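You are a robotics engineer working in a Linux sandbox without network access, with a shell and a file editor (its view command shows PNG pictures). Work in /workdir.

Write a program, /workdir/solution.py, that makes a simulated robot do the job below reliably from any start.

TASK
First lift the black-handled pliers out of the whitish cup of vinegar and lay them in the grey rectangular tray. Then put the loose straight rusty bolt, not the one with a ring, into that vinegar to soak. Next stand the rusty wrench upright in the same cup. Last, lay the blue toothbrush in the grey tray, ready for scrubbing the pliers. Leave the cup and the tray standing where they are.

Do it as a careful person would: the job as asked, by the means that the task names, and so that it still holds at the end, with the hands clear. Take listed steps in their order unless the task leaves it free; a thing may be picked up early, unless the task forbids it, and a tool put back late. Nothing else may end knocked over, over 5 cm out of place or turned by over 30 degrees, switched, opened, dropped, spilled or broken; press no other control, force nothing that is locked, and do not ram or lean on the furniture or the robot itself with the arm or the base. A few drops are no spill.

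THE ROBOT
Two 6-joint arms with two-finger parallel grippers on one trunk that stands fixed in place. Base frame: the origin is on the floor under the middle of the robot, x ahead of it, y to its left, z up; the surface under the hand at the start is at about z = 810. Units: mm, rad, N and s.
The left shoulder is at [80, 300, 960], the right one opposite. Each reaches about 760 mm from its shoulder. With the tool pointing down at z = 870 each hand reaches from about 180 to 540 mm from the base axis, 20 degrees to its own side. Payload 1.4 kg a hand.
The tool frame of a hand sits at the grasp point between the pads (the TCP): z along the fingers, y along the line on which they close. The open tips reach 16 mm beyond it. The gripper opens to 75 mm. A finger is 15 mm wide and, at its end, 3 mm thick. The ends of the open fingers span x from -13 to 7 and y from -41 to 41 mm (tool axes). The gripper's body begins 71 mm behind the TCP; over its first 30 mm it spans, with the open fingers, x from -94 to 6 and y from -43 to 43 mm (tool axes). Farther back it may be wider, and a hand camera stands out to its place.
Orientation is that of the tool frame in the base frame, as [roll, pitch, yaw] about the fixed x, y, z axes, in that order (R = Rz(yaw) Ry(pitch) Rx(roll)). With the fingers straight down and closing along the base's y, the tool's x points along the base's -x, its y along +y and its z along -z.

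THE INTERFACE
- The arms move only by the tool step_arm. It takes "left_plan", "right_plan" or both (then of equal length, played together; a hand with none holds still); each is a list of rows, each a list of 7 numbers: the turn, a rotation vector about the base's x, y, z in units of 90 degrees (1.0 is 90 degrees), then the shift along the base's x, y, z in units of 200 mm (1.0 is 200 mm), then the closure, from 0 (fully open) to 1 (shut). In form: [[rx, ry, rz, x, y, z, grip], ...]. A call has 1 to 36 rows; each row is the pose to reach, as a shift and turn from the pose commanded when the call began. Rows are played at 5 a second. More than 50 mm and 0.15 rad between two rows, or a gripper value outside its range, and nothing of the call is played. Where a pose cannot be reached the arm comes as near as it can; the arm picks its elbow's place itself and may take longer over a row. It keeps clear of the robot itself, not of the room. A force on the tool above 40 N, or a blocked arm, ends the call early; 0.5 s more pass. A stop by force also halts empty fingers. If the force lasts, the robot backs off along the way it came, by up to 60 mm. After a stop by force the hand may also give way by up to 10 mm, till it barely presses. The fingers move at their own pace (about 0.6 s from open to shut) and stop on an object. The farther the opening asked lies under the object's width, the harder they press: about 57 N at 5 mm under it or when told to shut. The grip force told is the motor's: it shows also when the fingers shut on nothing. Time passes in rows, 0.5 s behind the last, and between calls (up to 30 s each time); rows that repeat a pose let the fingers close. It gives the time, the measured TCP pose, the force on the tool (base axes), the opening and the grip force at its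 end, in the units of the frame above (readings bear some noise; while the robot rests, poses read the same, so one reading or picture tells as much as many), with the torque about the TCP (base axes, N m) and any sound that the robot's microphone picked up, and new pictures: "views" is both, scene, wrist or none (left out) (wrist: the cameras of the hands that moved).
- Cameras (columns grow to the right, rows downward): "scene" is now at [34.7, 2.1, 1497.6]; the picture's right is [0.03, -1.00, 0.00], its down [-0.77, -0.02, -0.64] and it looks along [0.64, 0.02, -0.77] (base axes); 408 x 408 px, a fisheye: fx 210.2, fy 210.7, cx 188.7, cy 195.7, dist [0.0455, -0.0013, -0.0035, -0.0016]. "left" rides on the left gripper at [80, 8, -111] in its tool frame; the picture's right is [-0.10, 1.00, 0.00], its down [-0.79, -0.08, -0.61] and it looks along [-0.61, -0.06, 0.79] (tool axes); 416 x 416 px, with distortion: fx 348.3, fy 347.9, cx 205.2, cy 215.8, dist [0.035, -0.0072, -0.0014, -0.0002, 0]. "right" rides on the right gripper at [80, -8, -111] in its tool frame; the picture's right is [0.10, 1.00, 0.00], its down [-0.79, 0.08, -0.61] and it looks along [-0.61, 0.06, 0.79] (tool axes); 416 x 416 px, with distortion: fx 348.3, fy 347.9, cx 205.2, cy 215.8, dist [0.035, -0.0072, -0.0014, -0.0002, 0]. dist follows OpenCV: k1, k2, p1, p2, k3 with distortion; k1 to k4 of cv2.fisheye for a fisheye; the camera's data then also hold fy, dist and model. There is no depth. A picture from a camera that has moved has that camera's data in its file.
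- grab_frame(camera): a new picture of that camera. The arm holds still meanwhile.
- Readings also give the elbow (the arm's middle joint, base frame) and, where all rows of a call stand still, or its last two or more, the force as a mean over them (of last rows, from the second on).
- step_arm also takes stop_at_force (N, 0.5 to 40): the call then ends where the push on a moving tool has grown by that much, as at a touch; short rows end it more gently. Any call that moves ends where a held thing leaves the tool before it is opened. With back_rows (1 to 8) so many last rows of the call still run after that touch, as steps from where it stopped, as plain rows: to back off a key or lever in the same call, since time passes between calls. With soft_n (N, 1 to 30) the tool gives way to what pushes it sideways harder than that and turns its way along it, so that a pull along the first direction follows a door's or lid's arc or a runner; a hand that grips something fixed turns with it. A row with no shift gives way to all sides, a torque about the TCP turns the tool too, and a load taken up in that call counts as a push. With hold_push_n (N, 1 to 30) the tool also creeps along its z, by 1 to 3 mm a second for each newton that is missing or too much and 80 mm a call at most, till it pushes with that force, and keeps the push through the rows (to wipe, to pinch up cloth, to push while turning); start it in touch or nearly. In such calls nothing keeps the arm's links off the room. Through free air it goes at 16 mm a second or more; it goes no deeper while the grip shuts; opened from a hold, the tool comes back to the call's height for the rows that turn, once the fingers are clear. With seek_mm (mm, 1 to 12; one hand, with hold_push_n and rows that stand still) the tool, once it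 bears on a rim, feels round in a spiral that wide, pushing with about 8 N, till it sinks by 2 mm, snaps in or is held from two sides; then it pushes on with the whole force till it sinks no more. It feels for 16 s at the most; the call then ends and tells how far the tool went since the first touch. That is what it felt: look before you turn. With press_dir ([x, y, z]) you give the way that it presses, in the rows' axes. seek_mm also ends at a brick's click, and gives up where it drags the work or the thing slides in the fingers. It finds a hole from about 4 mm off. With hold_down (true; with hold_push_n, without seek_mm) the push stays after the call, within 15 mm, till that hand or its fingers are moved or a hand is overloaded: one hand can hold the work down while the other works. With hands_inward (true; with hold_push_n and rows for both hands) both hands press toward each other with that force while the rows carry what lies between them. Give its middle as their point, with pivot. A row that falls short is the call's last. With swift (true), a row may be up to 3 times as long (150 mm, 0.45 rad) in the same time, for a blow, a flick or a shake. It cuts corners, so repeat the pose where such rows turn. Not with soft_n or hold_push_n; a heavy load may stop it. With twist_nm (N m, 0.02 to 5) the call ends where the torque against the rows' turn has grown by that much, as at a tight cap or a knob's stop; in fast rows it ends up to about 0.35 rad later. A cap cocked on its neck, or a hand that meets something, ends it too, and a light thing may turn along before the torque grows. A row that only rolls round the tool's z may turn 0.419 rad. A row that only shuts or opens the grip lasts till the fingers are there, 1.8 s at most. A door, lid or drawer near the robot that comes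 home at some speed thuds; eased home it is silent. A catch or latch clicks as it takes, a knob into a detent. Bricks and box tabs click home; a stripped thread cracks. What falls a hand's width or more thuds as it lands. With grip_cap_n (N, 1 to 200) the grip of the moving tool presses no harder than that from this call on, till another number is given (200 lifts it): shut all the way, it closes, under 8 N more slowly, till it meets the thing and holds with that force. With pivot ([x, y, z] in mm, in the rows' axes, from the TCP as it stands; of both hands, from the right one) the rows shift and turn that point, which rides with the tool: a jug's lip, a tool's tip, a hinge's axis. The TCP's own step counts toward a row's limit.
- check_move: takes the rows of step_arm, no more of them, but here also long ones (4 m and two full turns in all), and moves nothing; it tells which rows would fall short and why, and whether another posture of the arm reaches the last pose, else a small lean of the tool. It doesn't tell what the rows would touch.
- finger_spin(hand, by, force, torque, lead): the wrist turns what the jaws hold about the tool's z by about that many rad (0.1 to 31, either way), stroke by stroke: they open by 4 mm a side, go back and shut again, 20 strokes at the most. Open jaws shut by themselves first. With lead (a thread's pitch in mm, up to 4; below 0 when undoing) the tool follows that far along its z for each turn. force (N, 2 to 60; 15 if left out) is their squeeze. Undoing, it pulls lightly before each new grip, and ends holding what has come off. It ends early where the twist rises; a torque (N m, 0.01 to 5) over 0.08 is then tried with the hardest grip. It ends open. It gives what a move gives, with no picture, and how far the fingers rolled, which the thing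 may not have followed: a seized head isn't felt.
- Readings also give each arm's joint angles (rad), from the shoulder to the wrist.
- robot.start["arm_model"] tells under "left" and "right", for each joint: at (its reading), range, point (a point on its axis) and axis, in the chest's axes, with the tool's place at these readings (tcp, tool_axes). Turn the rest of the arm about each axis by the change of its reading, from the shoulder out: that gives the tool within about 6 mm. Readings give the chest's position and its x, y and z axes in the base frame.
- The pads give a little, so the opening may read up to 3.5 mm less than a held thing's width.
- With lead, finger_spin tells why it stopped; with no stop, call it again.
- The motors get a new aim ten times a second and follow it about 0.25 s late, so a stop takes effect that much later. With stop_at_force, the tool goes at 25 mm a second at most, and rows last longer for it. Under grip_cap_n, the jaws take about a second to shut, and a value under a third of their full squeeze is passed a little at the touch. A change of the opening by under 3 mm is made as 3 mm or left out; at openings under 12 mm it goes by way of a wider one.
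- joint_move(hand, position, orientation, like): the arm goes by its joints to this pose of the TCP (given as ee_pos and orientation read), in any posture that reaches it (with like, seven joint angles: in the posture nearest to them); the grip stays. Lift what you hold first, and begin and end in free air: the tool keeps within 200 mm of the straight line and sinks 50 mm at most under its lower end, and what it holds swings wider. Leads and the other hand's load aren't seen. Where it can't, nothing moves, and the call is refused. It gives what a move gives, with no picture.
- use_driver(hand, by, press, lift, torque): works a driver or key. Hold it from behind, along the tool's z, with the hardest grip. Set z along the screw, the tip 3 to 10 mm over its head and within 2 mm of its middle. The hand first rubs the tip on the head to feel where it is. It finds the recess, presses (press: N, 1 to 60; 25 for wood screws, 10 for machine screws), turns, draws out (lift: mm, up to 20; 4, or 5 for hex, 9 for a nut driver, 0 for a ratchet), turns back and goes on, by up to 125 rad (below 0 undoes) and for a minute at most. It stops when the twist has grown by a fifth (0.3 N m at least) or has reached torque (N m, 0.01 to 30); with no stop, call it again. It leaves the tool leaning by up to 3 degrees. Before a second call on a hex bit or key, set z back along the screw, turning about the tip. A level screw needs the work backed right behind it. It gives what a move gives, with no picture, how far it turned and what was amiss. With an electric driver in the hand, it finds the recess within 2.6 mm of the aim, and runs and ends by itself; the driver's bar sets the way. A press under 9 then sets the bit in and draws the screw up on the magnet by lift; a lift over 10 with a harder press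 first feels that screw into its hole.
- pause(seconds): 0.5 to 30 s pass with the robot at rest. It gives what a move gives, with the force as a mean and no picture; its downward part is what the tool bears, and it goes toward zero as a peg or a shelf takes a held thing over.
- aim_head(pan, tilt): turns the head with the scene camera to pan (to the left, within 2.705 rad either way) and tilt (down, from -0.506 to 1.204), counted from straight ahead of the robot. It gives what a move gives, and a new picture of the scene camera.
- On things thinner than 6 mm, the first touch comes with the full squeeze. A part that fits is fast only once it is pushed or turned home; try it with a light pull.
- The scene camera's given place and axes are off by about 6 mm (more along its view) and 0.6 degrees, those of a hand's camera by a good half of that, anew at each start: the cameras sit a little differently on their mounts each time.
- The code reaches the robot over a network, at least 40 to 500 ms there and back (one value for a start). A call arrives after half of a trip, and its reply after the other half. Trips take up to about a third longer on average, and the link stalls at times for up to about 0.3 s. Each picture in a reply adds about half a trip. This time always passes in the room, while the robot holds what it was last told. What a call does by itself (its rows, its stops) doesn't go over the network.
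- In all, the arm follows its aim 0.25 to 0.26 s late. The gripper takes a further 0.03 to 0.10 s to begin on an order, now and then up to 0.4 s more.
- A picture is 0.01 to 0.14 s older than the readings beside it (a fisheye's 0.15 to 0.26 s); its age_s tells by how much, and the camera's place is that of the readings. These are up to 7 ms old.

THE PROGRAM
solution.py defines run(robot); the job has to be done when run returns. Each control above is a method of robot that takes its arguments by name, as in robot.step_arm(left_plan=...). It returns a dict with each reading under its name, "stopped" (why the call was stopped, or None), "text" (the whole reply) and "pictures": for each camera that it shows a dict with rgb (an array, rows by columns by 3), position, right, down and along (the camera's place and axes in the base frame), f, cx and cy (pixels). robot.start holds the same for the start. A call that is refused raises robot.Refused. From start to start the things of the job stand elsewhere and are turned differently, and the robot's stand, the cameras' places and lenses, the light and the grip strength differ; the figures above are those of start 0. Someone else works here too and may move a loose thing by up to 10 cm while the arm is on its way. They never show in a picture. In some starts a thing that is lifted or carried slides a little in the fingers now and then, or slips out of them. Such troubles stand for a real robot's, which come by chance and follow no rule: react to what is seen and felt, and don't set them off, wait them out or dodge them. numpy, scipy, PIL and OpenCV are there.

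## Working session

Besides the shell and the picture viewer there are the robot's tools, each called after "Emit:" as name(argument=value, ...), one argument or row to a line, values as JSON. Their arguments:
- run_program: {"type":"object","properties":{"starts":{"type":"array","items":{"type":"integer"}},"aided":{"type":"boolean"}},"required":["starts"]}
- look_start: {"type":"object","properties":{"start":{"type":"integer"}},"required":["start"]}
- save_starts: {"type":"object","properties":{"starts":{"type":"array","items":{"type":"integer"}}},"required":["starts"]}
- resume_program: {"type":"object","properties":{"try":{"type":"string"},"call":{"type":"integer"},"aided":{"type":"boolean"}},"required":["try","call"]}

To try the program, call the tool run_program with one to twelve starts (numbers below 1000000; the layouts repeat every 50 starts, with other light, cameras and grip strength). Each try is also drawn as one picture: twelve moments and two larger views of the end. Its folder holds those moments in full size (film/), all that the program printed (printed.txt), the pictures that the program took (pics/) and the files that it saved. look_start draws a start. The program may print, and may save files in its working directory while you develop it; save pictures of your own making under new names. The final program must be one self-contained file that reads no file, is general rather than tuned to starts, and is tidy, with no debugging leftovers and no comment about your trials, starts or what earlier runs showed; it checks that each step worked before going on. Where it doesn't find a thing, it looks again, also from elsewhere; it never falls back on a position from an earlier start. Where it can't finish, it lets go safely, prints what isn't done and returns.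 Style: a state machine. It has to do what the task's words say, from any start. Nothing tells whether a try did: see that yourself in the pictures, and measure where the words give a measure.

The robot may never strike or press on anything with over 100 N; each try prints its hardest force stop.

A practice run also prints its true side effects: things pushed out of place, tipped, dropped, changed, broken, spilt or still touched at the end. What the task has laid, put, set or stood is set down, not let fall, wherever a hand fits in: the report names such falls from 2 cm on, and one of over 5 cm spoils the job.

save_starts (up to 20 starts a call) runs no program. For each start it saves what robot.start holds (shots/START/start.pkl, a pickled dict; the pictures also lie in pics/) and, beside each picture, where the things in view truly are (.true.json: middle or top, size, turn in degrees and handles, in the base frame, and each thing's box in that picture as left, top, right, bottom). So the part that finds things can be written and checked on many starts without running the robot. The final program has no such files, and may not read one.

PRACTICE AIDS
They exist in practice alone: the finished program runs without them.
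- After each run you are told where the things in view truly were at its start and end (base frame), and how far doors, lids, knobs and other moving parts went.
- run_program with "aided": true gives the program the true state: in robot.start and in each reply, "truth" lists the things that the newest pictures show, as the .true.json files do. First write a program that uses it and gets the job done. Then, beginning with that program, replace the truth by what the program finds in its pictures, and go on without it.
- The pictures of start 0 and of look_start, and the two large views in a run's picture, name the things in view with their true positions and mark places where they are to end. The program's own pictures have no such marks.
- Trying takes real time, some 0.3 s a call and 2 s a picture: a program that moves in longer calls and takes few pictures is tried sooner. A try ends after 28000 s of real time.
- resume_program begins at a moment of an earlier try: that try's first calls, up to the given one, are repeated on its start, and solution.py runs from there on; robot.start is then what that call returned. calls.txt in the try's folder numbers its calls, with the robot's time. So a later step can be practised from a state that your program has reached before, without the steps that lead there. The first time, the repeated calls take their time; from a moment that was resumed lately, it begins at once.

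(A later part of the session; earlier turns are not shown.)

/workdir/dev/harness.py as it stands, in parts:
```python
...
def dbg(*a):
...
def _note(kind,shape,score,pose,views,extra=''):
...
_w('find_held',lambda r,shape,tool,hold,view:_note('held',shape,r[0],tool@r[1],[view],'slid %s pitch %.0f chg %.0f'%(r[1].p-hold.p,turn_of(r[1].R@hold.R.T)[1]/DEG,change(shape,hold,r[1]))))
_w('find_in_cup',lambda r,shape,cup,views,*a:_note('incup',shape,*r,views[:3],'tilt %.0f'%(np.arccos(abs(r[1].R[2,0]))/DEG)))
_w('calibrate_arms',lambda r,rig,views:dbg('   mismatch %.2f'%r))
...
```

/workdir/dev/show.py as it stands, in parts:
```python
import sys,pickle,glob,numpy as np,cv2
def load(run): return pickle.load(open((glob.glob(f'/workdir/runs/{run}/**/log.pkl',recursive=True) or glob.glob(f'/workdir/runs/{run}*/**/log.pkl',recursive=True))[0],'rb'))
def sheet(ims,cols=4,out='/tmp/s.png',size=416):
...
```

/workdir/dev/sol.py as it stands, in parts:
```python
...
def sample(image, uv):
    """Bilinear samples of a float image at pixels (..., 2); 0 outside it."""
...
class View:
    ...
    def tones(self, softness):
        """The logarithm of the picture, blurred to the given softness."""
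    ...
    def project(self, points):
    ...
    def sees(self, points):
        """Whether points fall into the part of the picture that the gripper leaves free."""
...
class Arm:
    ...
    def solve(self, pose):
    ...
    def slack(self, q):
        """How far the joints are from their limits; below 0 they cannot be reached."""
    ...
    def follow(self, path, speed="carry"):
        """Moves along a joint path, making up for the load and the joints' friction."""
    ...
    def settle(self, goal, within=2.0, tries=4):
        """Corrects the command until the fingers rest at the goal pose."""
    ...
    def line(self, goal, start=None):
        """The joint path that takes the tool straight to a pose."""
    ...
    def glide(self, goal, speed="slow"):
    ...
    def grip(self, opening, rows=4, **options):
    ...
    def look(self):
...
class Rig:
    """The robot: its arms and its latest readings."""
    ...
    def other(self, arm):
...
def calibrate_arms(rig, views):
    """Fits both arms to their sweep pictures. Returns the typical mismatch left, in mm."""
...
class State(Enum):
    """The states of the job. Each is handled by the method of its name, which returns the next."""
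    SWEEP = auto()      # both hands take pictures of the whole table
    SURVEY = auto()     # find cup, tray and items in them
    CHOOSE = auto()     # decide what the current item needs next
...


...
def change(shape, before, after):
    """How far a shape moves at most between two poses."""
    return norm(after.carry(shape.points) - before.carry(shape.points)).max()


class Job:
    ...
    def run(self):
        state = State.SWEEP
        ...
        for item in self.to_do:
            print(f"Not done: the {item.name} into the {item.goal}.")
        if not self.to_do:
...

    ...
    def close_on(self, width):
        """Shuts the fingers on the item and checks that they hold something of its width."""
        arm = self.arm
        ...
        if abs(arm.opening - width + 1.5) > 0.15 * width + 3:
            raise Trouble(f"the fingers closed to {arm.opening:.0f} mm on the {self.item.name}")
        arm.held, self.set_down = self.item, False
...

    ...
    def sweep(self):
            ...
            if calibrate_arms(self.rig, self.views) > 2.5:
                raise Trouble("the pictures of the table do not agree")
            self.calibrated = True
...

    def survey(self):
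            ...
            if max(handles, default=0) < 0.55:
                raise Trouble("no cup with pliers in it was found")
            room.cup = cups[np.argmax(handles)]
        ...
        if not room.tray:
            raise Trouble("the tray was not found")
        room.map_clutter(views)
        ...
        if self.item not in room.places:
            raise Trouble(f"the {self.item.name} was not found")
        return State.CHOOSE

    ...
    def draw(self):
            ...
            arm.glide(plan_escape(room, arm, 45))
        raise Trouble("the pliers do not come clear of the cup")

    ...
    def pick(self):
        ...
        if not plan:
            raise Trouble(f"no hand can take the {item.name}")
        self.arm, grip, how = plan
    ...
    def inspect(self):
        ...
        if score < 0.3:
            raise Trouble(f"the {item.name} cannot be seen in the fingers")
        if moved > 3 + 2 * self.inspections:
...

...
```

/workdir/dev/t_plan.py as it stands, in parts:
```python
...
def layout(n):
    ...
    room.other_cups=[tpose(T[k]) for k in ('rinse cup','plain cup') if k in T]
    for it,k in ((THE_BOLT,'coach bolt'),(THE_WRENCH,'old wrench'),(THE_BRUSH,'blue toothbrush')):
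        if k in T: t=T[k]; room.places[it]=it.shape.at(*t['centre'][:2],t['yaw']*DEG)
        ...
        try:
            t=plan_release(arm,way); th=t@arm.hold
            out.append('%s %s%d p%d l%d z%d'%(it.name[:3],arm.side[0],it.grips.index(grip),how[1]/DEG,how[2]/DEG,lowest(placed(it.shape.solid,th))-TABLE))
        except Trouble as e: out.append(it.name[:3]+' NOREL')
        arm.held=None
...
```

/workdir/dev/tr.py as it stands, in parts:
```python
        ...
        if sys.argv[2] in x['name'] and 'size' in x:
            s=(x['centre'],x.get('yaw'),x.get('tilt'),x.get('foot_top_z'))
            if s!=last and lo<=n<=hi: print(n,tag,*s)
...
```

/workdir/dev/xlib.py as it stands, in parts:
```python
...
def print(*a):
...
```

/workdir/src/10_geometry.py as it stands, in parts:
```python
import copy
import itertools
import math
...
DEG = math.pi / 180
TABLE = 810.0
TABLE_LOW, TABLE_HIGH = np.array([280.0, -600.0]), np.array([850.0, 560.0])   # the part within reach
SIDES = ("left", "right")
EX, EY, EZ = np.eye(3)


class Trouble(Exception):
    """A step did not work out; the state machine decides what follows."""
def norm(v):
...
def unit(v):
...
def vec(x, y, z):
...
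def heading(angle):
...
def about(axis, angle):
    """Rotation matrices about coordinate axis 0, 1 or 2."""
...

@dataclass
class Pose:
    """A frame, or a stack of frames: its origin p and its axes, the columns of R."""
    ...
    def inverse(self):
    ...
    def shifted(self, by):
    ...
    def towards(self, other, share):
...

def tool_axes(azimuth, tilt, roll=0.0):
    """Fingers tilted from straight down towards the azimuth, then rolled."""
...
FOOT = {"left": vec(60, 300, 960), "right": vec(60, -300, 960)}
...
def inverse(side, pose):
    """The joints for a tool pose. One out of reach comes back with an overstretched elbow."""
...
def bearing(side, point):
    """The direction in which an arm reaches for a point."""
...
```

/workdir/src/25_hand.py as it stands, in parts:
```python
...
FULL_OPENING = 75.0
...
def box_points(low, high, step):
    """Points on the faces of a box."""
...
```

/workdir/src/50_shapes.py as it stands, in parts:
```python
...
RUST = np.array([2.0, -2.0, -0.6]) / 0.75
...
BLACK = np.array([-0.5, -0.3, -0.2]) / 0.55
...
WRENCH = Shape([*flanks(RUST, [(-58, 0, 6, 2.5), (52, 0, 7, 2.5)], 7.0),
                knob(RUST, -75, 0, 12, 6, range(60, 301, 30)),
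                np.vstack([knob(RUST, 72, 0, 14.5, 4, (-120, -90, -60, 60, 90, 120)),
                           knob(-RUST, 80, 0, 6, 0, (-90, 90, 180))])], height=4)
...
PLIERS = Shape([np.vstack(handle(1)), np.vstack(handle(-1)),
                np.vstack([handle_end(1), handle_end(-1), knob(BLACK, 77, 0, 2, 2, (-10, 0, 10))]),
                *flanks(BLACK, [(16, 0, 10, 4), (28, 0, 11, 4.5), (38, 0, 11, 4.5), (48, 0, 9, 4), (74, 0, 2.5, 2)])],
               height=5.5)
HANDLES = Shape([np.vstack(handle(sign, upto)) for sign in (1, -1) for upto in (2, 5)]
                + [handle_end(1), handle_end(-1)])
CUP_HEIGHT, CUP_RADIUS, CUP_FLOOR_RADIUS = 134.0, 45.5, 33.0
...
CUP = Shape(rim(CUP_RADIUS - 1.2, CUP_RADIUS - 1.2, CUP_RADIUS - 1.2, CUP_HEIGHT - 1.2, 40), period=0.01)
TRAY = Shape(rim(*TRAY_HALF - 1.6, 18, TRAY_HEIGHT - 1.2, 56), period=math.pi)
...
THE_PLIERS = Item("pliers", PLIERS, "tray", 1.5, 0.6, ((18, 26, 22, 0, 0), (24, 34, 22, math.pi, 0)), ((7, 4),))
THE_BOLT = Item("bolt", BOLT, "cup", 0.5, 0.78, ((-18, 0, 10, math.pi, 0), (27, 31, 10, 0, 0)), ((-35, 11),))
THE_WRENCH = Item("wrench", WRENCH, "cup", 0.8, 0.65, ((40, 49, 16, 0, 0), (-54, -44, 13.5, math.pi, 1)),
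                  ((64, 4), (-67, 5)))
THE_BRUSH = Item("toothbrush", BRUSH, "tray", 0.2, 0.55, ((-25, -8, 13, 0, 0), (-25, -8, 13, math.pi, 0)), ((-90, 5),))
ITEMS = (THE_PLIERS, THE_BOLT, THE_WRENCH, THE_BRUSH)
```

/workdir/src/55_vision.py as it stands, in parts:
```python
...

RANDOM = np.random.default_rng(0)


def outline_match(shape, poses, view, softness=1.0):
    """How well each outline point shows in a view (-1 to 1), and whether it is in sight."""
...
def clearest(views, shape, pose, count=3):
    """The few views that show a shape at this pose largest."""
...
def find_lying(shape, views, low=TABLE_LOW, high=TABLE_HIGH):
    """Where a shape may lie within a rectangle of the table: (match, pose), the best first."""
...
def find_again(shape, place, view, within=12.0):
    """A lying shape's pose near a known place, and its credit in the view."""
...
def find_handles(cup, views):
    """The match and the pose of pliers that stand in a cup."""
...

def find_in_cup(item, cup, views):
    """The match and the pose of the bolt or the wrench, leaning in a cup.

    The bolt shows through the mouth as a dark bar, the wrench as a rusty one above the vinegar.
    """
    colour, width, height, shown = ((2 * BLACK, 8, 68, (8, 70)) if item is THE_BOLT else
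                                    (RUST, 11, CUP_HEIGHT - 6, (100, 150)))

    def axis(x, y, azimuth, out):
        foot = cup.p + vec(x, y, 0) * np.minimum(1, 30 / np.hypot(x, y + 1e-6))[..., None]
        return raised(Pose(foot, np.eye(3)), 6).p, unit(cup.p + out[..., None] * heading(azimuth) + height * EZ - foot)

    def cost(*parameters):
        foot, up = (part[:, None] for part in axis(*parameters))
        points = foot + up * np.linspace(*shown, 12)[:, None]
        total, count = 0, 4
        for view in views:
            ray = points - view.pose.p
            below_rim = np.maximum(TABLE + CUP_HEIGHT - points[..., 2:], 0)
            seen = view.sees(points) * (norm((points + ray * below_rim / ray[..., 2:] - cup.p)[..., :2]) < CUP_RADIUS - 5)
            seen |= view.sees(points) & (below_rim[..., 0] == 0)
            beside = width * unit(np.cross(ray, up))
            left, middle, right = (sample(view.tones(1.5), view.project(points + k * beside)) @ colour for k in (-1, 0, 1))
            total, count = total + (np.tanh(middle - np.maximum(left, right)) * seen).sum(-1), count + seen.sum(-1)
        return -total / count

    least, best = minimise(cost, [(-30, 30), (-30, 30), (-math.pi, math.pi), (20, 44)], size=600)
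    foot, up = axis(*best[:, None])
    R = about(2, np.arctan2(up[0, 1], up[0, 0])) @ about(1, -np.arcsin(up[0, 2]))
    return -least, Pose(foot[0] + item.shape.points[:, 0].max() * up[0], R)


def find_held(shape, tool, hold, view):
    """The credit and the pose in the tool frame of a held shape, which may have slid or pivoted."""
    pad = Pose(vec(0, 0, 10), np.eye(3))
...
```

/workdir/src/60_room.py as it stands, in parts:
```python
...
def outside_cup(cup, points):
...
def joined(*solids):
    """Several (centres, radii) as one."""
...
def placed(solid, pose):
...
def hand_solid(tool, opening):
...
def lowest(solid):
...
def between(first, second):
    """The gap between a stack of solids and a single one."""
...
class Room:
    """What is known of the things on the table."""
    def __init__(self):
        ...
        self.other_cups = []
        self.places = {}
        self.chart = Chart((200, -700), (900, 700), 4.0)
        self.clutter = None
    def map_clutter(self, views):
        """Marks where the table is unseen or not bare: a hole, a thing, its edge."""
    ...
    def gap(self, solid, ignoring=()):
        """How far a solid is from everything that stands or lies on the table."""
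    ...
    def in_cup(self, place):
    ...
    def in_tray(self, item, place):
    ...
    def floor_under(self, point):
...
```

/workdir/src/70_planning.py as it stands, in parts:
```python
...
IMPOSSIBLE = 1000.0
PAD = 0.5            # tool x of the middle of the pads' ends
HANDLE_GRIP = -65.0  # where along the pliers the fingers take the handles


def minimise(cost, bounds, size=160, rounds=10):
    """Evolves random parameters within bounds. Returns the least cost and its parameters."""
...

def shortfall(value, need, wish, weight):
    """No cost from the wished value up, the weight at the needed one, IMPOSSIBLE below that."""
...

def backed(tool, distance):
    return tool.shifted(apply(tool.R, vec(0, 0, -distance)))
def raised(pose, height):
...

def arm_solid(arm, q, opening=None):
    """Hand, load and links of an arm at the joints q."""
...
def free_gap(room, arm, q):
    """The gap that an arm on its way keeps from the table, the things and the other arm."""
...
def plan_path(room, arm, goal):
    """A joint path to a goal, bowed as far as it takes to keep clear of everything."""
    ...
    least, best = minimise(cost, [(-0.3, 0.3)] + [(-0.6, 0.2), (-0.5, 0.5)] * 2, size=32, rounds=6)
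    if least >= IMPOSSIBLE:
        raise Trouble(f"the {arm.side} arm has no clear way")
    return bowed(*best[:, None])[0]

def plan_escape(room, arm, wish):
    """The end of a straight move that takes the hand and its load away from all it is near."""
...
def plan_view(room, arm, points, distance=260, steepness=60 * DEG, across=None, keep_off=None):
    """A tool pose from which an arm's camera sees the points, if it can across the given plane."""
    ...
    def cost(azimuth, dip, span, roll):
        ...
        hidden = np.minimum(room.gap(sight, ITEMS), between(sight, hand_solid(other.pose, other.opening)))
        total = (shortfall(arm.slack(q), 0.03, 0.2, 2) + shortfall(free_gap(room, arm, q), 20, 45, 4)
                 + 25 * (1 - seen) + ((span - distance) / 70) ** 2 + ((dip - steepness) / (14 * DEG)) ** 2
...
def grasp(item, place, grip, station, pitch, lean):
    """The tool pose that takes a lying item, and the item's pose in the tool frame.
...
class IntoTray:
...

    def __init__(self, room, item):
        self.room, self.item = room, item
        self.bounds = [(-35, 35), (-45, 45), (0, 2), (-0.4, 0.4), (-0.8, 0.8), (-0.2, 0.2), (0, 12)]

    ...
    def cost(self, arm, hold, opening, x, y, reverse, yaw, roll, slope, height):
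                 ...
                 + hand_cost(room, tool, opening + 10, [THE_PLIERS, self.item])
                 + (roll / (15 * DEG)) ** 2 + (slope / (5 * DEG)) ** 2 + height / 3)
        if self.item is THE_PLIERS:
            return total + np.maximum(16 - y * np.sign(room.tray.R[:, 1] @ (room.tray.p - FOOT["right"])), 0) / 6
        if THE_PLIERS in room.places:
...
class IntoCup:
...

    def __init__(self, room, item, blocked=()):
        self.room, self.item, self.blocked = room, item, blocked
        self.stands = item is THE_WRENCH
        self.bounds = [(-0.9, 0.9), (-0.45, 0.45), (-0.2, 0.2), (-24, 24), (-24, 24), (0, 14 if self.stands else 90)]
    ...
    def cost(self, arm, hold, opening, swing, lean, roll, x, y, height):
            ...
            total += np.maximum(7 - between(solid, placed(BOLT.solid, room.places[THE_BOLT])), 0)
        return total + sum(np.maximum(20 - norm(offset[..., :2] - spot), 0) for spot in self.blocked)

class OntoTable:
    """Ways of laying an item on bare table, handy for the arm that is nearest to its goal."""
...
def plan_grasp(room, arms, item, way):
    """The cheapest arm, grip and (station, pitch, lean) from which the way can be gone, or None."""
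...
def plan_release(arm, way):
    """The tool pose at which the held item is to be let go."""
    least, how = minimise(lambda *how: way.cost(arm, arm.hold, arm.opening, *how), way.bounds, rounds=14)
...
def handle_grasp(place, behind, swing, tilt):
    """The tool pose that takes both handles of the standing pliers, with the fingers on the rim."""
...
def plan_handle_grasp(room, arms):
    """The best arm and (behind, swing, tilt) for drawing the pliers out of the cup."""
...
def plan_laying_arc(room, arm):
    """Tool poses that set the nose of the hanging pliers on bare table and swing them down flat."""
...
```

```bash
cd /workdir && cat > src/00_about.py <<'EOF'
"""Pliers from the vinegar into the tray, bolt and wrench into the vinegar, toothbrush into the tray.

Both hand cameras sweep the table. Their pictures calibrate the arms and show where everything is,
by fitting outlines of the things. Each item is then looked at from close by, taken, inspected in
the fingers by the other hand's camera, set down, and looked for again to see that the step worked.
The state machine that does this is the class Job at the end of the file.
"""

EOF
python3 - <<'EOF'
import re
def sub(p,pairs):
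    s=open(p).read()
    for a,b in pairs:
        assert a in s,(p,a)
        s=s.replace(a,b)
    open(p,'w').write(s)
def cut(p,a,b):
    s=open(p).read(); i=s.index(a); j=s.index(b,i); t=s[i:j]; open(p,'w').write(s[:i]+s[j:]); return t
P='/workdir/src/'
mini=cut(P+'70_planning.py','def minimise','def shortfall')
br=cut(P+'70_planning.py','def backed','def arm_solid')
cut(P+'55_vision.py','RANDOM =','def outline_match')
sub(P+'10_geometry.py',[("EX, EY, EZ = np.eye(3)\n","EY, EZ = np.eye(3)[1:]\nRANDOM = np.random.default_rng(0)\n"),
    ("@dataclass\nclass Pose",mini+"@dataclass\nclass Pose"),("def tool_axes",br+"def tool_axes")])
s=open(P+'55_vision.py').read()
a=s.index('def find_in_cup'); b=s.index('def find_held')
s=s[:a]+'''def find_in_cup(item, cup, views):
    """The match and the pose of the bolt or the wrench, leaning in a cup.

    The bolt shows through the mouth as a dark bar, the wrench as a rusty one above the vinegar.
    """
    colour, beside, leans_at, shown = ((2 * BLACK, 8, 68, (8, 70)) if item is THE_BOLT else
                                       (RUST, 11, CUP_HEIGHT - 6, (100, 150)))

    def axis(x, y, azimuth, out):
        foot = vec(x, y, 0) * np.minimum(1, 30 / np.hypot(x, y + 1e-6))[..., None]
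        return cup.p + foot + 6 * EZ, unit(out[..., None] * heading(azimuth) + leans_at * EZ - foot)

    def cost(*parameters):
        foot, up = (part[:, None] for part in axis(*parameters))
        points = foot + up * np.linspace(*shown, 12)[:, None]
        depth = np.maximum(TABLE + CUP_HEIGHT - points[..., 2:], 0)
        total, count = 0, 6
        for view in views:
            ray = points - view.pose.p
            in_mouth = norm((points + ray * depth / ray[..., 2:] - cup.p)[..., :2]) < CUP_RADIUS - 5
            seen = view.sees(points) & (in_mouth | (depth[..., 0] == 0))
            left, middle, right = (sample(view.tones(1.5), view.project(points + k * unit(np.cross(ray, up)))) @ colour
                                   for k in (-beside, 0, beside))
            total += (np.tanh(middle - np.maximum(left, right)) * seen).sum(-1)
            count += seen.sum(-1)
        return -total / count

    least, best = minimise(cost, [(-30, 30), (-30, 30), (-math.pi, math.pi), (20, 44)], size=800)
    foot, up = (part[0] for part in axis(*best[:, None]))
    return -least, Pose(foot + item.shape.points[:, 0].max() * up,
                        about(2, math.atan2(up[1], up[0])) @ about(1, -math.asin(up[2])))


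'''+s[b:]
open(P+'55_vision.py','w').write(s)
sub(P+'10_geometry.py',[("import copy\n","")])
sub(P+'50_shapes.py',[("((-25, -8, 13, 0, 0), (-25, -8, 13, math.pi, 0)), ((-90, 5),))","((-25, -8, 14, 0, 0), (-25, -8, 14, math.pi, 0)), ((-90, 5),))")])
sub(P+'70_planning.py',[
 ("+ (roll / (15 * DEG)) ** 2 + (slope / (5 * DEG)) ** 2 + height / 3)","+ (roll / (13 * DEG)) ** 2 + (slope / (5 * DEG)) ** 2 + height / 2)"),
 ("FOOT[\"right\"])), 0) / 6","FOOT[\"right\"])), 0) / 8"),
 ("""    def __init__(self, room, item, blocked=()):
        self.room, self.item, self.blocked = room, item, blocked
""","""    def __init__(self, room, item):
        self.room, self.item = room, item
"""),
 ("for spot in self.blocked)","for spot in room.blocked)"),
 ("""        total = (shortfall(arm.slack(q), 0.03, 0.2, 2) +""","""        hand = hand_solid(arm.tool(q), FULL_OPENING)[0]
        before_shelf = np.maximum(BACKGROUND - hand[..., 0], hand[..., 2] - TABLE - 160).min(-1)
        total = (shortfall(before_shelf, 0, 20, 2) + shortfall(arm.slack(q), 0.03, 0.2, 2) +"""),
 ("HANDLE_GRIP = -65.0","BACKGROUND = 745.0   # the x from which on other things may stand\nHANDLE_GRIP = -65.0"),
])
sub(P+'60_room.py',[("        self.places = {}\n","        self.places = {}      # the pose of each item that is not in a hand\n        self.blocked = []     # spots of the cup's floor that the wrench did not get down to\n")])
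EOF
cat > src/80_job.py <<'EOF'
# ----------------------------------------------------------------- the job

class State(Enum):
    """The states of the job. Each is handled by the method of its name, which returns the next."""
    SWEEP = auto()      # both hands take pictures of the whole table
    SURVEY = auto()     # find cup, tray and items in them
    CHOOSE = auto()     # tick the current item off, or decide how to take it
    DRAW = auto()       # lift the pliers out of the cup by their handles
    LAY = auto()        # lay them flat, to be taken anew at their joint
    PICK = auto()       # take a lying item
    CARRY = auto()      # bring it over the place where it is to go
    INSPECT = auto()    # see how it sits in the fingers, and where that place is now
    LOWER = auto()      # set it down
    RELEASE = auto()    # let go and withdraw
    SEEK = auto()       # see where the item is now
    RECOVER = auto()    # get clear after trouble
    GIVE_UP = auto()    # set down what is held and let go
    FINISH = auto()     # park the hands


# Tool poses: x, y towards the arm's own side, z, and tilt and roll in degrees.
SWEEP = ((340, 360, 900, 5, -10), (400, 470, 1020, 15, -10), (400, 260, 1020, 15, 10), (420, 170, 1030, 25, 80),
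         (600, 160, 1040, 62, 105), (470, 50, 1030, 30, 0), (400, 100, 1030, 25, -80), (290, 60, 1020, 15, 5))
PARKED = (250, 520, 1020, 15, 0)
MOST_SETBACKS, MOST_PICKS = 10, 12     # per item
SURE_RIM, SURE_IN_CUP = 0.42, 0.53     # matches from which these count as found


def own_side_pose(side, x, y, z, tilt, roll):
    sign = 1 if side == "left" else -1
    point = vec(x, sign * y, z)
    return Pose(point, tool_axes(bearing(side, point), tilt * DEG, sign * roll * DEG))


def change(shape, before, after):
    """How far a shape moves at most between two poses."""
    return norm(after.carry(shape.points) - before.carry(shape.points)).max()


class Job:
    def __init__(self, robot):
        self.rig, self.room = Rig(robot), Room()
        self.arms = list(self.rig.arms.values())
        self.to_do = list(ITEMS)
        self.setbacks = self.picks = self.sweeps = self.inspections = 0
        self.calibrated = False
        self.views = []
        self.arm = self.way = self.target = None   # who carries the item, how, and to which tool pose
        self.expected = None                       # where the item was last seen or let go
        self.set_down = False                      # whether it was last let go at its goal

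    @property
    def item(self):
        return self.to_do[0]

    @property
    def helper(self):
        return self.rig.other(self.arm)

    def run(self):
        state = State.SWEEP
        while state:
            try:
                state = getattr(self, state.name.lower())()
            except Trouble as trouble:
                print(f"Trouble in {state.name}: {trouble}.")
                self.setbacks += 1
                if state in (State.GIVE_UP, State.FINISH):
                    state = State.FINISH if self.setbacks < MOST_SETBACKS + 4 else None
                else:
                    state = State.RECOVER if self.setbacks <= MOST_SETBACKS else State.GIVE_UP
        for item in self.to_do:
            print(f"Not done: the {item.name} into the {item.goal}.")

    # Moves and looks that several states use.

    def travel(self, arm, pose):
        arm.follow(plan_path(self.room, arm, arm.solve(pose)), "carry" if arm.held else "fast")

    def withdraw(self, arm, wish=35):
        if free_gap(self.room, arm, arm.joints) < 0.7 * wish:
            arm.glide(plan_escape(self.room, arm, wish))

    def park(self, arm):
        pose = own_side_pose(arm.side, *PARKED)
        if norm(arm.pose.p - pose.p) > 30:
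            self.withdraw(arm)
            self.travel(arm, pose)

    def free_hand(self, arm):
        """Gets an empty hand clear and open, with the other one out of its way."""
        self.park(self.rig.other(arm))
        self.withdraw(arm)
        if arm.closure:
            arm.grip(FULL_OPENING)

    def observe(self, arm, points, **wishes):
        self.withdraw(arm)
        if arm.closure:
            arm.grip(FULL_OPENING)
        self.travel(arm, plan_view(self.room, arm, points, **wishes))
        return arm.look()

    def close_on(self, width):
        """Shuts the fingers on the item and checks that they hold something of its width."""
        arm = self.arm
        arm.grip(0, rows=6)
        if abs(arm.opening - width + 1.5) > 0.15 * width + 3:
            raise Trouble(f"the fingers closed to {arm.opening:.0f} mm on the {self.item.name}")
        arm.held, self.set_down = self.item, False
        del self.room.places[self.item]

    def let_go(self):
        """Opens the fingers: a little, or over the cup as far as there is room."""
        room, arm = self.room, self.arm
        if arm.held:
            self.expected = room.places[arm.held] = arm.pose @ arm.hold
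        arm.held, arm.trim = None, np.zeros(6)
        openings = [arm.opening + 12]
        if outside_cup(room.cup, arm.pose.p) < 0:
            openings += [opening for opening in np.linspace(arm.opening + 22, FULL_OPENING, 5)
                         if opening <= arm.opening + 22 or room.gap(hand_solid(arm.pose, opening), ITEMS) > 3]
        arm.grip(max(openings))

    def update_vessel(self, name, view):
        """Corrects the place of the cup or the tray from a view. Returns how far it has moved."""
        shape, before = {"cup": CUP, "tray": TRAY}[name], getattr(self.room, name)
        score, place = find_again(shape, before, view)
        if score < SURE_RIM - 0.1:
            found = find_lying(shape, [view], before.p[:2] - 110, before.p[:2] + 110)
            if not found or found[0][0] < SURE_RIM + 0.1:
                raise Trouble(f"the {name} cannot be seen")
            place = found[0][1]
        shift, depth = place.p - before.p, unit((before.p - view.pose.p) * [1, 1, 0])
        if abs(shift @ depth) < 12:
            place = place.shifted(-0.7 * (shift @ depth) * depth)
        if shape is CUP:
            place = Pose(place.p, before.R)
        if norm(shift) > 12:
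            outside = outside_cup if shape is CUP else outside_tray
            for item, pose in self.room.places.items():
                if outside(before, pose.p) < 0:
                    self.room.places[item] = place @ before.inverse() @ pose
        setattr(self.room, name, place)
        return change(shape, before, place)

    def spot(self, item, views, low=TABLE_LOW, high=TABLE_HIGH):
        """Notes an item's place if the views show it lying within a rectangle."""
        for score, place in find_lying(item.shape, views, low, high)[:1]:
            if score > item.sure:
                self.room.places[item] = raised(place, self.room.floor_under(place.p) - TABLE)
                return True
        return False

    def spot_in_cup(self, item, views):
        """Notes an item's place if the views show it in the cup."""
        cup = self.room.cup
        score, place = find_handles(cup, views) if item is THE_PLIERS else find_in_cup(item, cup, views)
        if score > SURE_IN_CUP:
            self.room.places[item] = place
        return score > SURE_IN_CUP

    # The states.

    def sweep(self):
        for arm in self.arms:
            self.withdraw(arm, 35 if self.room.cup else 130)
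            self.park(arm)
        self.sweeps += 1
        self.views = []
        for arm in self.arms:
            self.free_hand(arm)
            for station in SWEEP:
                variation = RANDOM.uniform(-1, 1, 5) * (20, 30, 0, 4, 10) * (self.sweeps > 1)
                pose = own_side_pose(arm.side, *station + variation)
                if self.sweeps == 1 or free_gap(self.room, arm, arm.solve(pose)) > 20:
                    self.travel(arm, pose)
                    self.views.append(arm.look())
            self.park(arm)
        if not self.calibrated and calibrate_arms(self.rig, self.views) > 2.5:
            raise Trouble("the pictures of the table do not agree")
        self.calibrated = True
        return State.SURVEY

    def survey(self):
        room, views, self.views = self.room, self.views, []
        cups = [cup for score, cup in find_lying(CUP, views) if score > SURE_RIM]
        if room.cup:
            near = [cup for cup in cups if norm(cup.p - room.cup.p) < 120]
            room.cup = near[0] if near else room.cup
        else:
            handles = [find_handles(cup, clearest(views, CUP, cup, 6))[0] for cup in cups]
            if max(handles, default=0) < SURE_IN_CUP:
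                raise Trouble("no cup with pliers in it was found")
            room.cup = cups[np.argmax(handles)]
        room.other_cups = [cup for cup in cups if norm(cup.p - room.cup.p) > 80]
        for score, tray in find_lying(TRAY, views)[:1]:
            room.tray = tray if score > SURE_RIM else room.tray
        room.map_clutter(views)
        for item in self.to_do:
            room.places.pop(item, None)
            if not (item is THE_PLIERS and self.spot_in_cup(item, clearest(views, CUP, room.cup, 6))):
                self.spot(item, views)
        if not room.tray:
            raise Trouble("the tray was not found")
        if self.item not in room.places and self.set_down:
            print(f"The {self.item.name} is hidden from view: let go in the {self.item.goal}, and nowhere else.")
            room.places[self.item] = self.expected
        if self.item not in room.places:
            raise Trouble(f"the {self.item.name} was not found")
        return State.CHOOSE

    def choose(self):
        room, item = self.room, self.item
        if item not in room.places or not room.tray:
            return State.SWEEP
        self.expected = place = room.places[item]
        if room.in_cup(place) if item.goal == "cup" else self.set_down and room.in_tray(item, place):
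            print(f"Done: the {item.name} into the {item.goal}.")
            self.to_do.pop(0)
            self.setbacks = self.picks = 0
            self.expected, self.set_down = None, False
            return State.CHOOSE if self.to_do else State.FINISH
        self.picks += 1
        if self.picks > MOST_PICKS:
            return State.GIVE_UP
        return State.DRAW if room.in_cup(place) else State.PICK

    def draw(self):
        room = self.room
        self.arm, how = plan_handle_grasp(room, self.arms)
        arm = self.arm
        self.free_hand(arm)
        tool = handle_grasp(room.places[THE_PLIERS], *how)
        self.travel(arm, raised(backed(tool, 30), 50))
        points = np.vstack([room.cup.carry(CUP.points), room.places[THE_PLIERS].carry(HANDLES.points)])
        side_view = self.observe(self.helper, points, distance=330, steepness=35 * DEG, across=tool.R[:, 1],
                                 keep_off=arm_solid(arm, arm.solve(tool)))
        if self.update_vessel("cup", side_view) > 12:
            return State.CHOOSE
        if not self.spot_in_cup(THE_PLIERS, [side_view, arm.look()]):
            raise Trouble("the pliers' handles cannot be seen")
        tool = handle_grasp(room.places[THE_PLIERS], *how)
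        arm.glide(raised(tool, 32))
        arm.settle(raised(tool, 32))
        arm.glide(tool)
        arm.settle(tool, within=3, tries=2)
        hold = arm.pose.inverse() @ room.places[THE_PLIERS]
        arm.hold = hold.shifted(-EY * (hold.p + HANDLE_GRIP * hold.R[:, 0]))
        self.close_on(63)
        for _ in range(3):
            arm.glide(plan_escape(room, arm, 45))
            if lowest(placed(PLIERS.solid, arm.pose @ arm.hold)) > TABLE + CUP_HEIGHT + 15:
                return State.LAY
        raise Trouble("the pliers do not come clear of the cup")

    def lay(self):
        arm = self.arm
        self.park(self.helper)
        arc = plan_laying_arc(self.room, arm)
        self.travel(arm, raised(arc[0], 45))
        arm.settle(raised(arc[0], 45), within=6)
        arm.follow(np.vstack([arm.line(arc[0]), arm.solve(arc)]), "slow")
        arm.settle(arc[-1], within=4, tries=2)
        self.let_go()
        arm.glide(backed(arm.pose, 60))
        return State.SEEK

    def pick(self):
        room, item = self.room, self.item
        for self.way in ((IntoTray if item.goal == "tray" else IntoCup)(room, item), OntoTable(room, item)):
            if plan := plan_grasp(room, self.arms, item, self.way):
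                break
        else:
            raise Trouble(f"no hand can take the {item.name}")
        self.arm, grip, how = plan
        arm, width = self.arm, grip[2]
        self.free_hand(arm)
        self.travel(arm, backed(grasp(item, room.places[item], grip, *how)[0], 75))
        score, place = find_again(item.shape, room.places[item], arm.look())
        if score < item.sure - 0.1:
            return State.SEEK
        room.places[item] = place
        tool, arm.hold = grasp(item, place, grip, *how)
        arm.grip(width + 22)
        arm.glide(backed(tool, 20))
        arm.settle(backed(tool, 20), within=1.5)
        arm.glide(raised(tool, -5))
        self.close_on(width)
        arm.glide(raised(tool, 50))
        self.inspections = 0
        return State.CARRY

    def carry(self):
        arm = self.arm
        self.target = plan_release(arm, self.way)
        if not self.target:
            self.way, self.inspections = OntoTable(self.room, self.item), 0
            self.target = plan_release(arm, self.way)
        if not self.target:
            raise Trouble(f"the {self.item.name} cannot be set down as it is held")
        entry = self.way.entry(self.target, arm.hold)
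        needed = joined(*[arm_solid(arm, arm.solve(pose)) for pose in (entry, self.target)])
        if not self.inspections or between(needed, arm_solid(self.helper, self.helper.joints)) < 25:
            self.park(self.helper)
            self.inspections = 0
        self.travel(arm, entry)
        arm.settle(entry, within=3)
        return State.INSPECT

    def inspect(self):
        room, arm, item = self.room, self.arm, self.item
        to_goal = not isinstance(self.way, OntoTable)
        if self.inspections:
            view = self.helper.look()
        else:
            rim = room.cup.carry(CUP.points) if item.goal == "cup" else room.tray.carry(TRAY.points)
            points = np.vstack([(arm.pose @ arm.hold).carry(item.shape.points)] + [rim[::3]] * to_goal)
            view = self.observe(self.helper, points, distance=340, steepness=35 * DEG, across=arm.pose.R[:, 1],
                                keep_off=arm_solid(arm, arm.solve(self.target)))
        self.inspections += 1
        score, hold = find_held(item.shape, arm.pose, arm.hold, view)
        if score < 0.3:
            raise Trouble(f"the {item.name} cannot be seen in the fingers")
        moved = max(change(item.shape, arm.hold, hold), self.update_vessel(item.goal, view) if to_goal else 0)
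        if moved < 3 + 2 * self.inspections:
            return State.LOWER
        if self.inspections > 5:
            raise Trouble(f"the {item.name} does not stay still in the fingers")
        arm.hold = hold
        return State.CARRY

    def lower(self):
        arm, target = self.arm, self.target
        entry = self.way.entry(target, arm.hold)
        for share in np.linspace(0, 1, math.ceil(norm(entry.p - target.p) / 50) + 1)[1:]:
            goal = entry.towards(target, share)
            arm.glide(goal)
            if arm.pose.p[2] - goal.p[2] > 19:
                if self.item is THE_WRENCH:
                    self.room.blocked.append((lowest_point(WRENCH, target @ arm.hold) - self.room.cup.p)[:2])
                arm.glide(entry)
                raise Trouble(f"the {self.item.name} does not go down")
        arm.settle(raised(target, 0 if self.item is THE_BOLT else -3), within=2.5, tries=2)
        return State.RELEASE

    def release(self):
        self.let_go()
        self.set_down = not isinstance(self.way, OntoTable)
        self.arm.glide(plan_escape(self.room, self.arm, 40))
        return State.SEEK

    def seek(self):
        room, item = self.room, self.item
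        centre = vec(*self.expected.p[:2], TABLE)
        arms = sorted(self.arms, key=lambda arm: norm(FOOT[arm.side] - centre))
        for arm in self.arms:
            self.withdraw(arm)
        if item is not THE_BRUSH and (norm(centre - room.cup.p) < 100 or item not in room.places):
            views, points = [], room.cup.carry(box_points((-40, -40, 30), (40, 40, 180), 60))
            for arm, steepness in zip(arms * 2, (65, 65, 85, 45)):
                self.free_hand(arm)
                views.append(self.observe(arm, points, steepness=steepness * DEG))
                if len(views) > 1 and self.spot_in_cup(item, views):
                    return State.CHOOSE
        views = []
        for arm, radius in zip((arms[0], *arms), (115, 170, 170)):
            self.free_hand(arm)
            points = centre + radius * heading(np.arange(12) * math.pi / 6)
            views.append(self.observe(arm, points, distance=170 + 1.4 * radius))
            if self.spot(item, views, centre[:2] - radius, centre[:2] + radius):
                if self.set_down and item.goal == "tray":
                    self.update_vessel("tray", views[-1])
                return State.CHOOSE
        return State.SWEEP

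    def recover(self):
        arm = self.arm
        if arm and arm.held and not arm.is_empty:
            self.withdraw(arm)
            if arm.opening > 45:
                return State.LAY
            self.inspections = 0
            if self.setbacks % 3 == 0:
                self.way = OntoTable(self.room, self.item)
            return State.CARRY
        if arm and arm.closure:
            self.let_go()
        return State.SEEK if self.expected else State.SWEEP

    def give_up(self):
        arm = self.arm
        if arm and arm.held and not arm.is_empty:
            self.withdraw(arm)
            if arm.opening > 45:
                self.lay()
                return State.FINISH
            self.park(self.helper)
            way = OntoTable(self.room, self.item)
            height = lowest(arm_solid(arm, arm.joints)) - TABLE
            target = plan_release(arm, way) or raised(arm.pose, -height)
            self.travel(arm, way.entry(target, arm.hold))
            arm.glide(raised(target, -5))
        if arm and arm.closure:
            self.let_go()
        return State.FINISH

    def finish(self):
        for arm in self.arms:
            if not arm.held:
                self.park(arm)
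        return None


def run(robot):
    Job(robot).run()
EOF
python3 - <<'EOF'
def sub(p,pairs):
    s=open(p).read()
    for a,b in pairs:
        assert a in s,(p,a)
        s=s.replace(a,b)
    open(p,'w').write(s)
P='/workdir/src/'
sub(P+'70_planning.py',[('''    """The tool pose at which the held item is to be let go."""''','''    """The tool pose at which the held item is to be let go, or None."""'''),
('''    if least >= IMPOSSIBLE:
        raise Trouble(f"the {arm.held.name} cannot be set down as held")
    return way.tool(arm, arm.hold, *how)''','''    return way.tool(arm, arm.hold, *how) if least < IMPOSSIBLE else None''')])
sub(P+'80_job.py',[('''                if self.item is THE_WRENCH:
                    self.room.blocked.append((lowest_point(WRENCH, target @ arm.hold) - self.room.cup.p)[:2])
''','''                if isinstance(self.way, IntoCup):
                    foot = target.p + target.R @ self.way.foot(arm.hold)[1]
                    self.room.blocked.append((foot - self.room.cup.p)[:2])
''')])
sub('/workdir/dev/harness.py',[("lambda r,shape,cup,views,*a:_note('incup',shape,*r","lambda r,item,cup,views,*a:_note('incup',item.shape,*r")])
sub('/workdir/dev/t_plan.py',[("t=plan_release(arm,way); th","t=plan_release(arm,way)\n            if not t: raise Trouble\n            th")])
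EOF
cat > dev/rep.py <<'EOF'
# rep.py RUNPREFIX: compact report of runs
import sys,glob,re,pickle,numpy as np
for d in sorted(glob.glob(f'/workdir/runs/{sys.argv[1]}_start*'),key=lambda d:int(d.split('start')[1])):
    D=open(d+'/dbg.txt').read(); seq=''; 
    code=dict(SWEEP='W',SURVEY='',CHOOSE='',DRAW='D',LAY='Y',PICK='P',CARRY='c',INSPECT='',LOWER='l',RELEASE='',SEEK='s',RECOVER='!',GIVE_UP='G',FINISH='F'); last=None
    for m in re.finditer(r'^([A-Z_]+) (\w*)',D,re.M):
        if m[2]!=last: seq+=' '; last=m[2]
        seq+=code.get(m[1],'')
    sc=lambda k:' '.join(x[1:] for x in re.findall(k+r' (-?\d\.\d\d)',D))
    T={}
    try:
        for tag,r,k,st in pickle.load(open(d+'/log.pkl','rb')):
            for x in r.get('truth') or []: T[x['name']]=x
    except Exception as e: pass
    g=lambda n,k:T.get(n,{}).get(k)
    print(d.split('start')[1],seq,'| held',sc(r'held \w+'),'| incup',sc(r'incup \w+'),'| wr',g('old wrench','tilt'),g('old wrench','foot_top_z'),'bolt',g('coach bolt','foot_top_z'),'br',g('blue toothbrush','foot_top_z'))
    if 'Traceback' in D: print(D[D.index('Traceback'):][-600:])
EOF
dev/build.sh
```

```text
(no output)
```

Emit:
run_program(
  starts=[2,3,4,8,9,17],
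  aided=true,
)

```text
start 2: the program ran to its end; ended at 417 s after 156 calls; force stops 0; side effects: none; picture: runs/015_start2/film.png
truly, at the start (base frame, mm): long-nose pliers middle [591.0, 148.0, 889.0], turned -155.0 degrees; soaking tray middle [602.0, -84.0, 832.0], turned 71.0 degrees; coach bolt middle [412.0, 4.0, 822.0], turned -55.0 degrees; fish print cup middle [580.0, 154.0, 877.0], turned -90.0 degrees; old wrench middle [429.0, 315.0, 814.0], turned -167.0 degrees; blue toothbrush middle [491.0, -304.0, 818.0], turned 0.0 degrees; pliers handle middle [582.0, 172.0, 893.0], turned to -0.0 degrees (shut 0.0, open 42.0); green toothbrush middle [590.0, -550.0, 818.0], turned -70.0 degrees; rinse cup middle [810.0, -156.0, 877.0], turned -60.0 degrees; plain cup middle [800.0, 494.0, 877.0], turned -90.0 degrees
truly, at the end (base frame, mm): long-nose pliers middle [632.0, -94.0, 819.0], turned -92.0 degrees; soaking tray middle [601.0, -83.0, 832.0], turned 71.0 degrees; fish print cup middle [580.0, 154.0, 877.0], turned -90.0 degrees; old wrench middle [561.0, 136.0, 896.0], turned 82.0 degrees; blue toothbrush middle [575.0, -83.0, 822.0], turned 83.0 degrees; green toothbrush middle [590.0, -550.0, 818.0], turned -70.0 degrees; hinge middle [633.0, 570.0, 813.0], turned -15.0 degrees
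truly, parts that move: pliers handle turns from 0 (shut) to 42 (open) degrees: -0 at the start, -0 to -0 on the way, -0 at the end
Done: the pliers into the tray.
Done: the bolt into the cup.
Done: the wrench into the cup.
Done: the toothbrush into the tray.

start 3: the program ran to its end; ended at 573 s after 225 calls; force stops 0; side effects: none; picture: runs/015_start3/film.png
truly, at the start (base frame, mm): long-nose pliers middle [591.0, 117.0, 889.0], turned -155.0 degrees; soaking tray middle [601.0, -127.0, 832.0], turned 85.0 degrees; coach bolt middle [313.0, -120.0, 822.0], turned 38.0 degrees; fish print cup middle [580.0, 123.0, 877.0], turned -90.0 degrees; old wrench middle [522.0, 286.0, 814.0], turned -22.0 degrees; blue toothbrush middle [408.0, -252.0, 818.0], turned 3.0 degrees; pliers handle middle [582.0, 141.0, 893.0], turned to -0.0 degrees (shut 0.0, open 42.0); eye bolt middle [620.0, 413.0, 814.0], turned -60.0 degrees; green toothbrush middle [590.0, -500.0, 818.0], turned -70.0 degrees; dry leaf scrap middle [727.0, 275.0, 811.0], turned -90.0 degrees; hinge middle [633.0, 539.0, 813.0], turned -15.0 degrees; rinse cup middle [810.0, -187.0, 877.0], turned -60.0 degrees; plain cup middle [800.0, 463.0, 877.0], turned -90.0 degrees
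truly, at the end (base frame, mm): long-nose pliers middle [627.0, -144.0, 819.0], turned -96.0 degrees; soaking tray middle [599.0, -127.0, 832.0], turned 84.0 degrees; fish print cup middle [581.0, 122.0, 877.0], turned -90.0 degrees; old wrench middle [589.0, 91.0, 899.0], turned 108.0 degrees; blue toothbrush middle [580.0, -134.0, 822.0], turned 94.0 degrees; green toothbrush middle [590.0, -500.0, 818.0], turned -70.0 degrees; hinge middle [633.0, 539.0, 813.0], turned -15.0 degrees
truly, parts that move: pliers handle turns from 0 (shut) to 42 (open) degrees: -0 at the start, -0 to -0 on the way, -0 at the end; dial turns from 0 (shut) to 355 (open) degrees: 0 at the start, 0 to 0 on the way, 0 at the end
Done: the pliers into the tray.
Done: the bolt into the cup.
Trouble in PICK: the fingers closed to 0 mm on the wrench.
Trouble in PICK: the fingers closed to 0 mm on the wrench.
Trouble in PICK: the fingers closed to 0 mm on the wrench.
Done: the wrench into the cup.
Done: the toothbrush into the tray.

start 4: the program ran to its end; ended at 528 s after 206 calls; force stops 0; side effects: none; picture: runs/015_start4/film.png
truly, at the start (base frame, mm): long-nose pliers middle [627.0, 154.0, 889.0], turned -155.0 degrees; soaking tray middle [645.0, -172.0, 832.0], turned 78.0 degrees; coach bolt middle [414.0, 90.0, 822.0], turned 41.0 degrees; fish print cup middle [616.0, 160.0, 877.0], turned -90.0 degrees; old wrench middle [405.0, 301.0, 814.0], turned -83.0 degrees; blue toothbrush middle [426.0, -134.0, 818.0], turned 114.0 degrees; pliers handle middle [618.0, 178.0, 893.0], turned to -0.0 degrees (shut 0.0, open 42.0); green toothbrush middle [590.0, -500.0, 818.0], turned -70.0 degrees
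truly, at the end (base frame, mm): long-nose pliers middle [674.0, -197.0, 819.0], turned -100.0 degrees; soaking tray middle [643.0, -171.0, 832.0], turned 77.0 degrees; fish print cup middle [615.0, 151.0, 877.0], turned -92.0 degrees; old wrench middle [617.0, 150.0, 900.0], turned 79.0 degrees; blue toothbrush middle [629.0, -166.0, 822.0], turned 76.0 degrees; green toothbrush middle [590.0, -500.0, 818.0], turned -70.0 degrees
truly, parts that move: pliers handle turns from 0 (shut) to 42 (open) degrees: -0 at the start, -0 to -0 on the way, -0 at the end
Done: the pliers into the tray.
Done: the bolt into the cup.
The wrench is hidden from view: let go in the cup, and nowhere else.
Done: the wrench into the cup.
Done: the toothbrush into the tray.

start 8: the program ran to its end; ended at 480 s after 186 calls; force stops 0; side effects: none; picture: runs/015_start8/film.png
truly, at the start (base frame, mm): long-nose pliers middle [641.0, 124.0, 889.0], turned -155.0 degrees; soaking tray middle [657.0, -87.0, 832.0], turned -69.0 degrees; coach bolt middle [496.0, -176.0, 822.0], turned -41.0 degrees; fish print cup middle [630.0, 130.0, 877.0], turned -90.0 degrees; old wrench middle [543.0, 309.0, 814.0], turned -5.0 degrees; blue toothbrush middle [399.0, -348.0, 818.0], turned 35.0 degrees
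truly, at the end (base frame, mm): long-nose pliers middle [672.0, -63.0, 819.0], turned -77.0 degrees; soaking tray middle [653.0, -88.0, 832.0], turned -68.0 degrees; fish print cup middle [630.0, 131.0, 877.0], turned -90.0 degrees; old wrench middle [628.0, 162.0, 899.0], turned 90.0 degrees; blue toothbrush middle [639.0, -99.0, 822.0], turned 119.0 degrees; green toothbrush middle [640.0, -600.0, 818.0], turned -70.0 degrees
truly, parts that move: pliers handle turns from 0 (shut) to 42 (open) degrees: -0 at the start, -0 to -0 on the way, 0 at the end; dial turns from 0 (shut) to 355 (open) degrees: 0 at the start, 0 to 0 on the way, 0 at the end
Done: the pliers into the tray.
Done: the bolt into the cup.
Done: the wrench into the cup.
Done: the toothbrush into the tray.

start 9: the program ran to its end; ended at 458 s after 170 calls; force stops 0; side effects: none; picture: runs/015_start9/film.png
truly, at the start (base frame, mm): long-nose pliers middle [641.0, 201.0, 889.0], turned -155.0 degrees; soaking tray middle [660.0, 76.0, 832.0], turned 1.0 degrees; coach bolt middle [615.0, -43.0, 822.0], turned 27.0 degrees; fish print cup middle [630.0, 207.0, 877.0], turned -90.0 degrees; old wrench middle [391.0, 234.0, 814.0], turned 178.0 degrees; soak cup top [630.0, 207.0, 814.0], turned -90.0 degrees; blue toothbrush middle [548.0, -186.0, 818.0], turned -82.0 degrees; green toothbrush middle [640.0, -500.0, 818.0], turned -70.0 degrees
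truly, at the end (base frame, mm): long-nose pliers middle [672.0, 79.0, 819.0], turned 176.0 degrees; soaking tray middle [660.0, 76.0, 832.0], turned 1.0 degrees; fish print cup middle [630.0, 207.0, 877.0], turned -90.0 degrees; old wrench middle [597.0, 211.0, 899.0], turned 1.0 degrees; blue toothbrush middle [660.0, 47.0, 822.0], turned -10.0 degrees; green toothbrush middle [640.0, -500.0, 818.0], turned -70.0 degrees
truly, parts that move: pliers handle turns from 0 (shut) to 42 (open) degrees: -0 at the start, -0 to -0 on the way, -0 at the end
Done: the pliers into the tray.
Done: the bolt into the cup.
Done: the wrench into the cup.
Done: the toothbrush into the tray.

start 17: the program ran to its end; ended at 603 s after 214 calls; force stops 0; side effects: none; picture: runs/015_start17/film.png
truly, at the start (base frame, mm): soaking tray middle [725.0, -160.0, 832.0], turned 90.0 degrees; coach bolt middle [567.0, -5.0, 822.0], turned 93.0 degrees; fish print cup middle [723.0, 160.0, 877.0], turned -90.0 degrees; old wrench middle [464.0, 182.0, 814.0], turned -40.0 degrees; soak cup top [723.0, 160.0, 814.0], turned -90.0 degrees; blue toothbrush middle [549.0, -284.0, 818.0], turned -137.0 degrees
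truly, at the end (base frame, mm): long-nose pliers middle [753.0, -174.0, 819.0], turned -96.0 degrees; soaking tray middle [725.0, -160.0, 832.0], turned 90.0 degrees; fish print cup middle [724.0, 160.0, 877.0], turned -90.0 degrees; old wrench middle [716.0, 132.0, 899.0], turned -113.0 degrees; blue toothbrush middle [711.0, -160.0, 822.0], turned 96.0 degrees; green toothbrush middle [640.0, -500.0, 818.0], turned -70.0 degrees
truly, parts that move: pliers handle turns from 0 (shut) to 42 (open) degrees: -0 at the start, -0 to -0 on the way, 0 at the end
Done: the pliers into the tray.
The bolt is hidden from view: let go in the cup, and nowhere else.
Done: the bolt into the cup.
Done: the wrench into the cup.
Done: the toothbrush into the tray.
```

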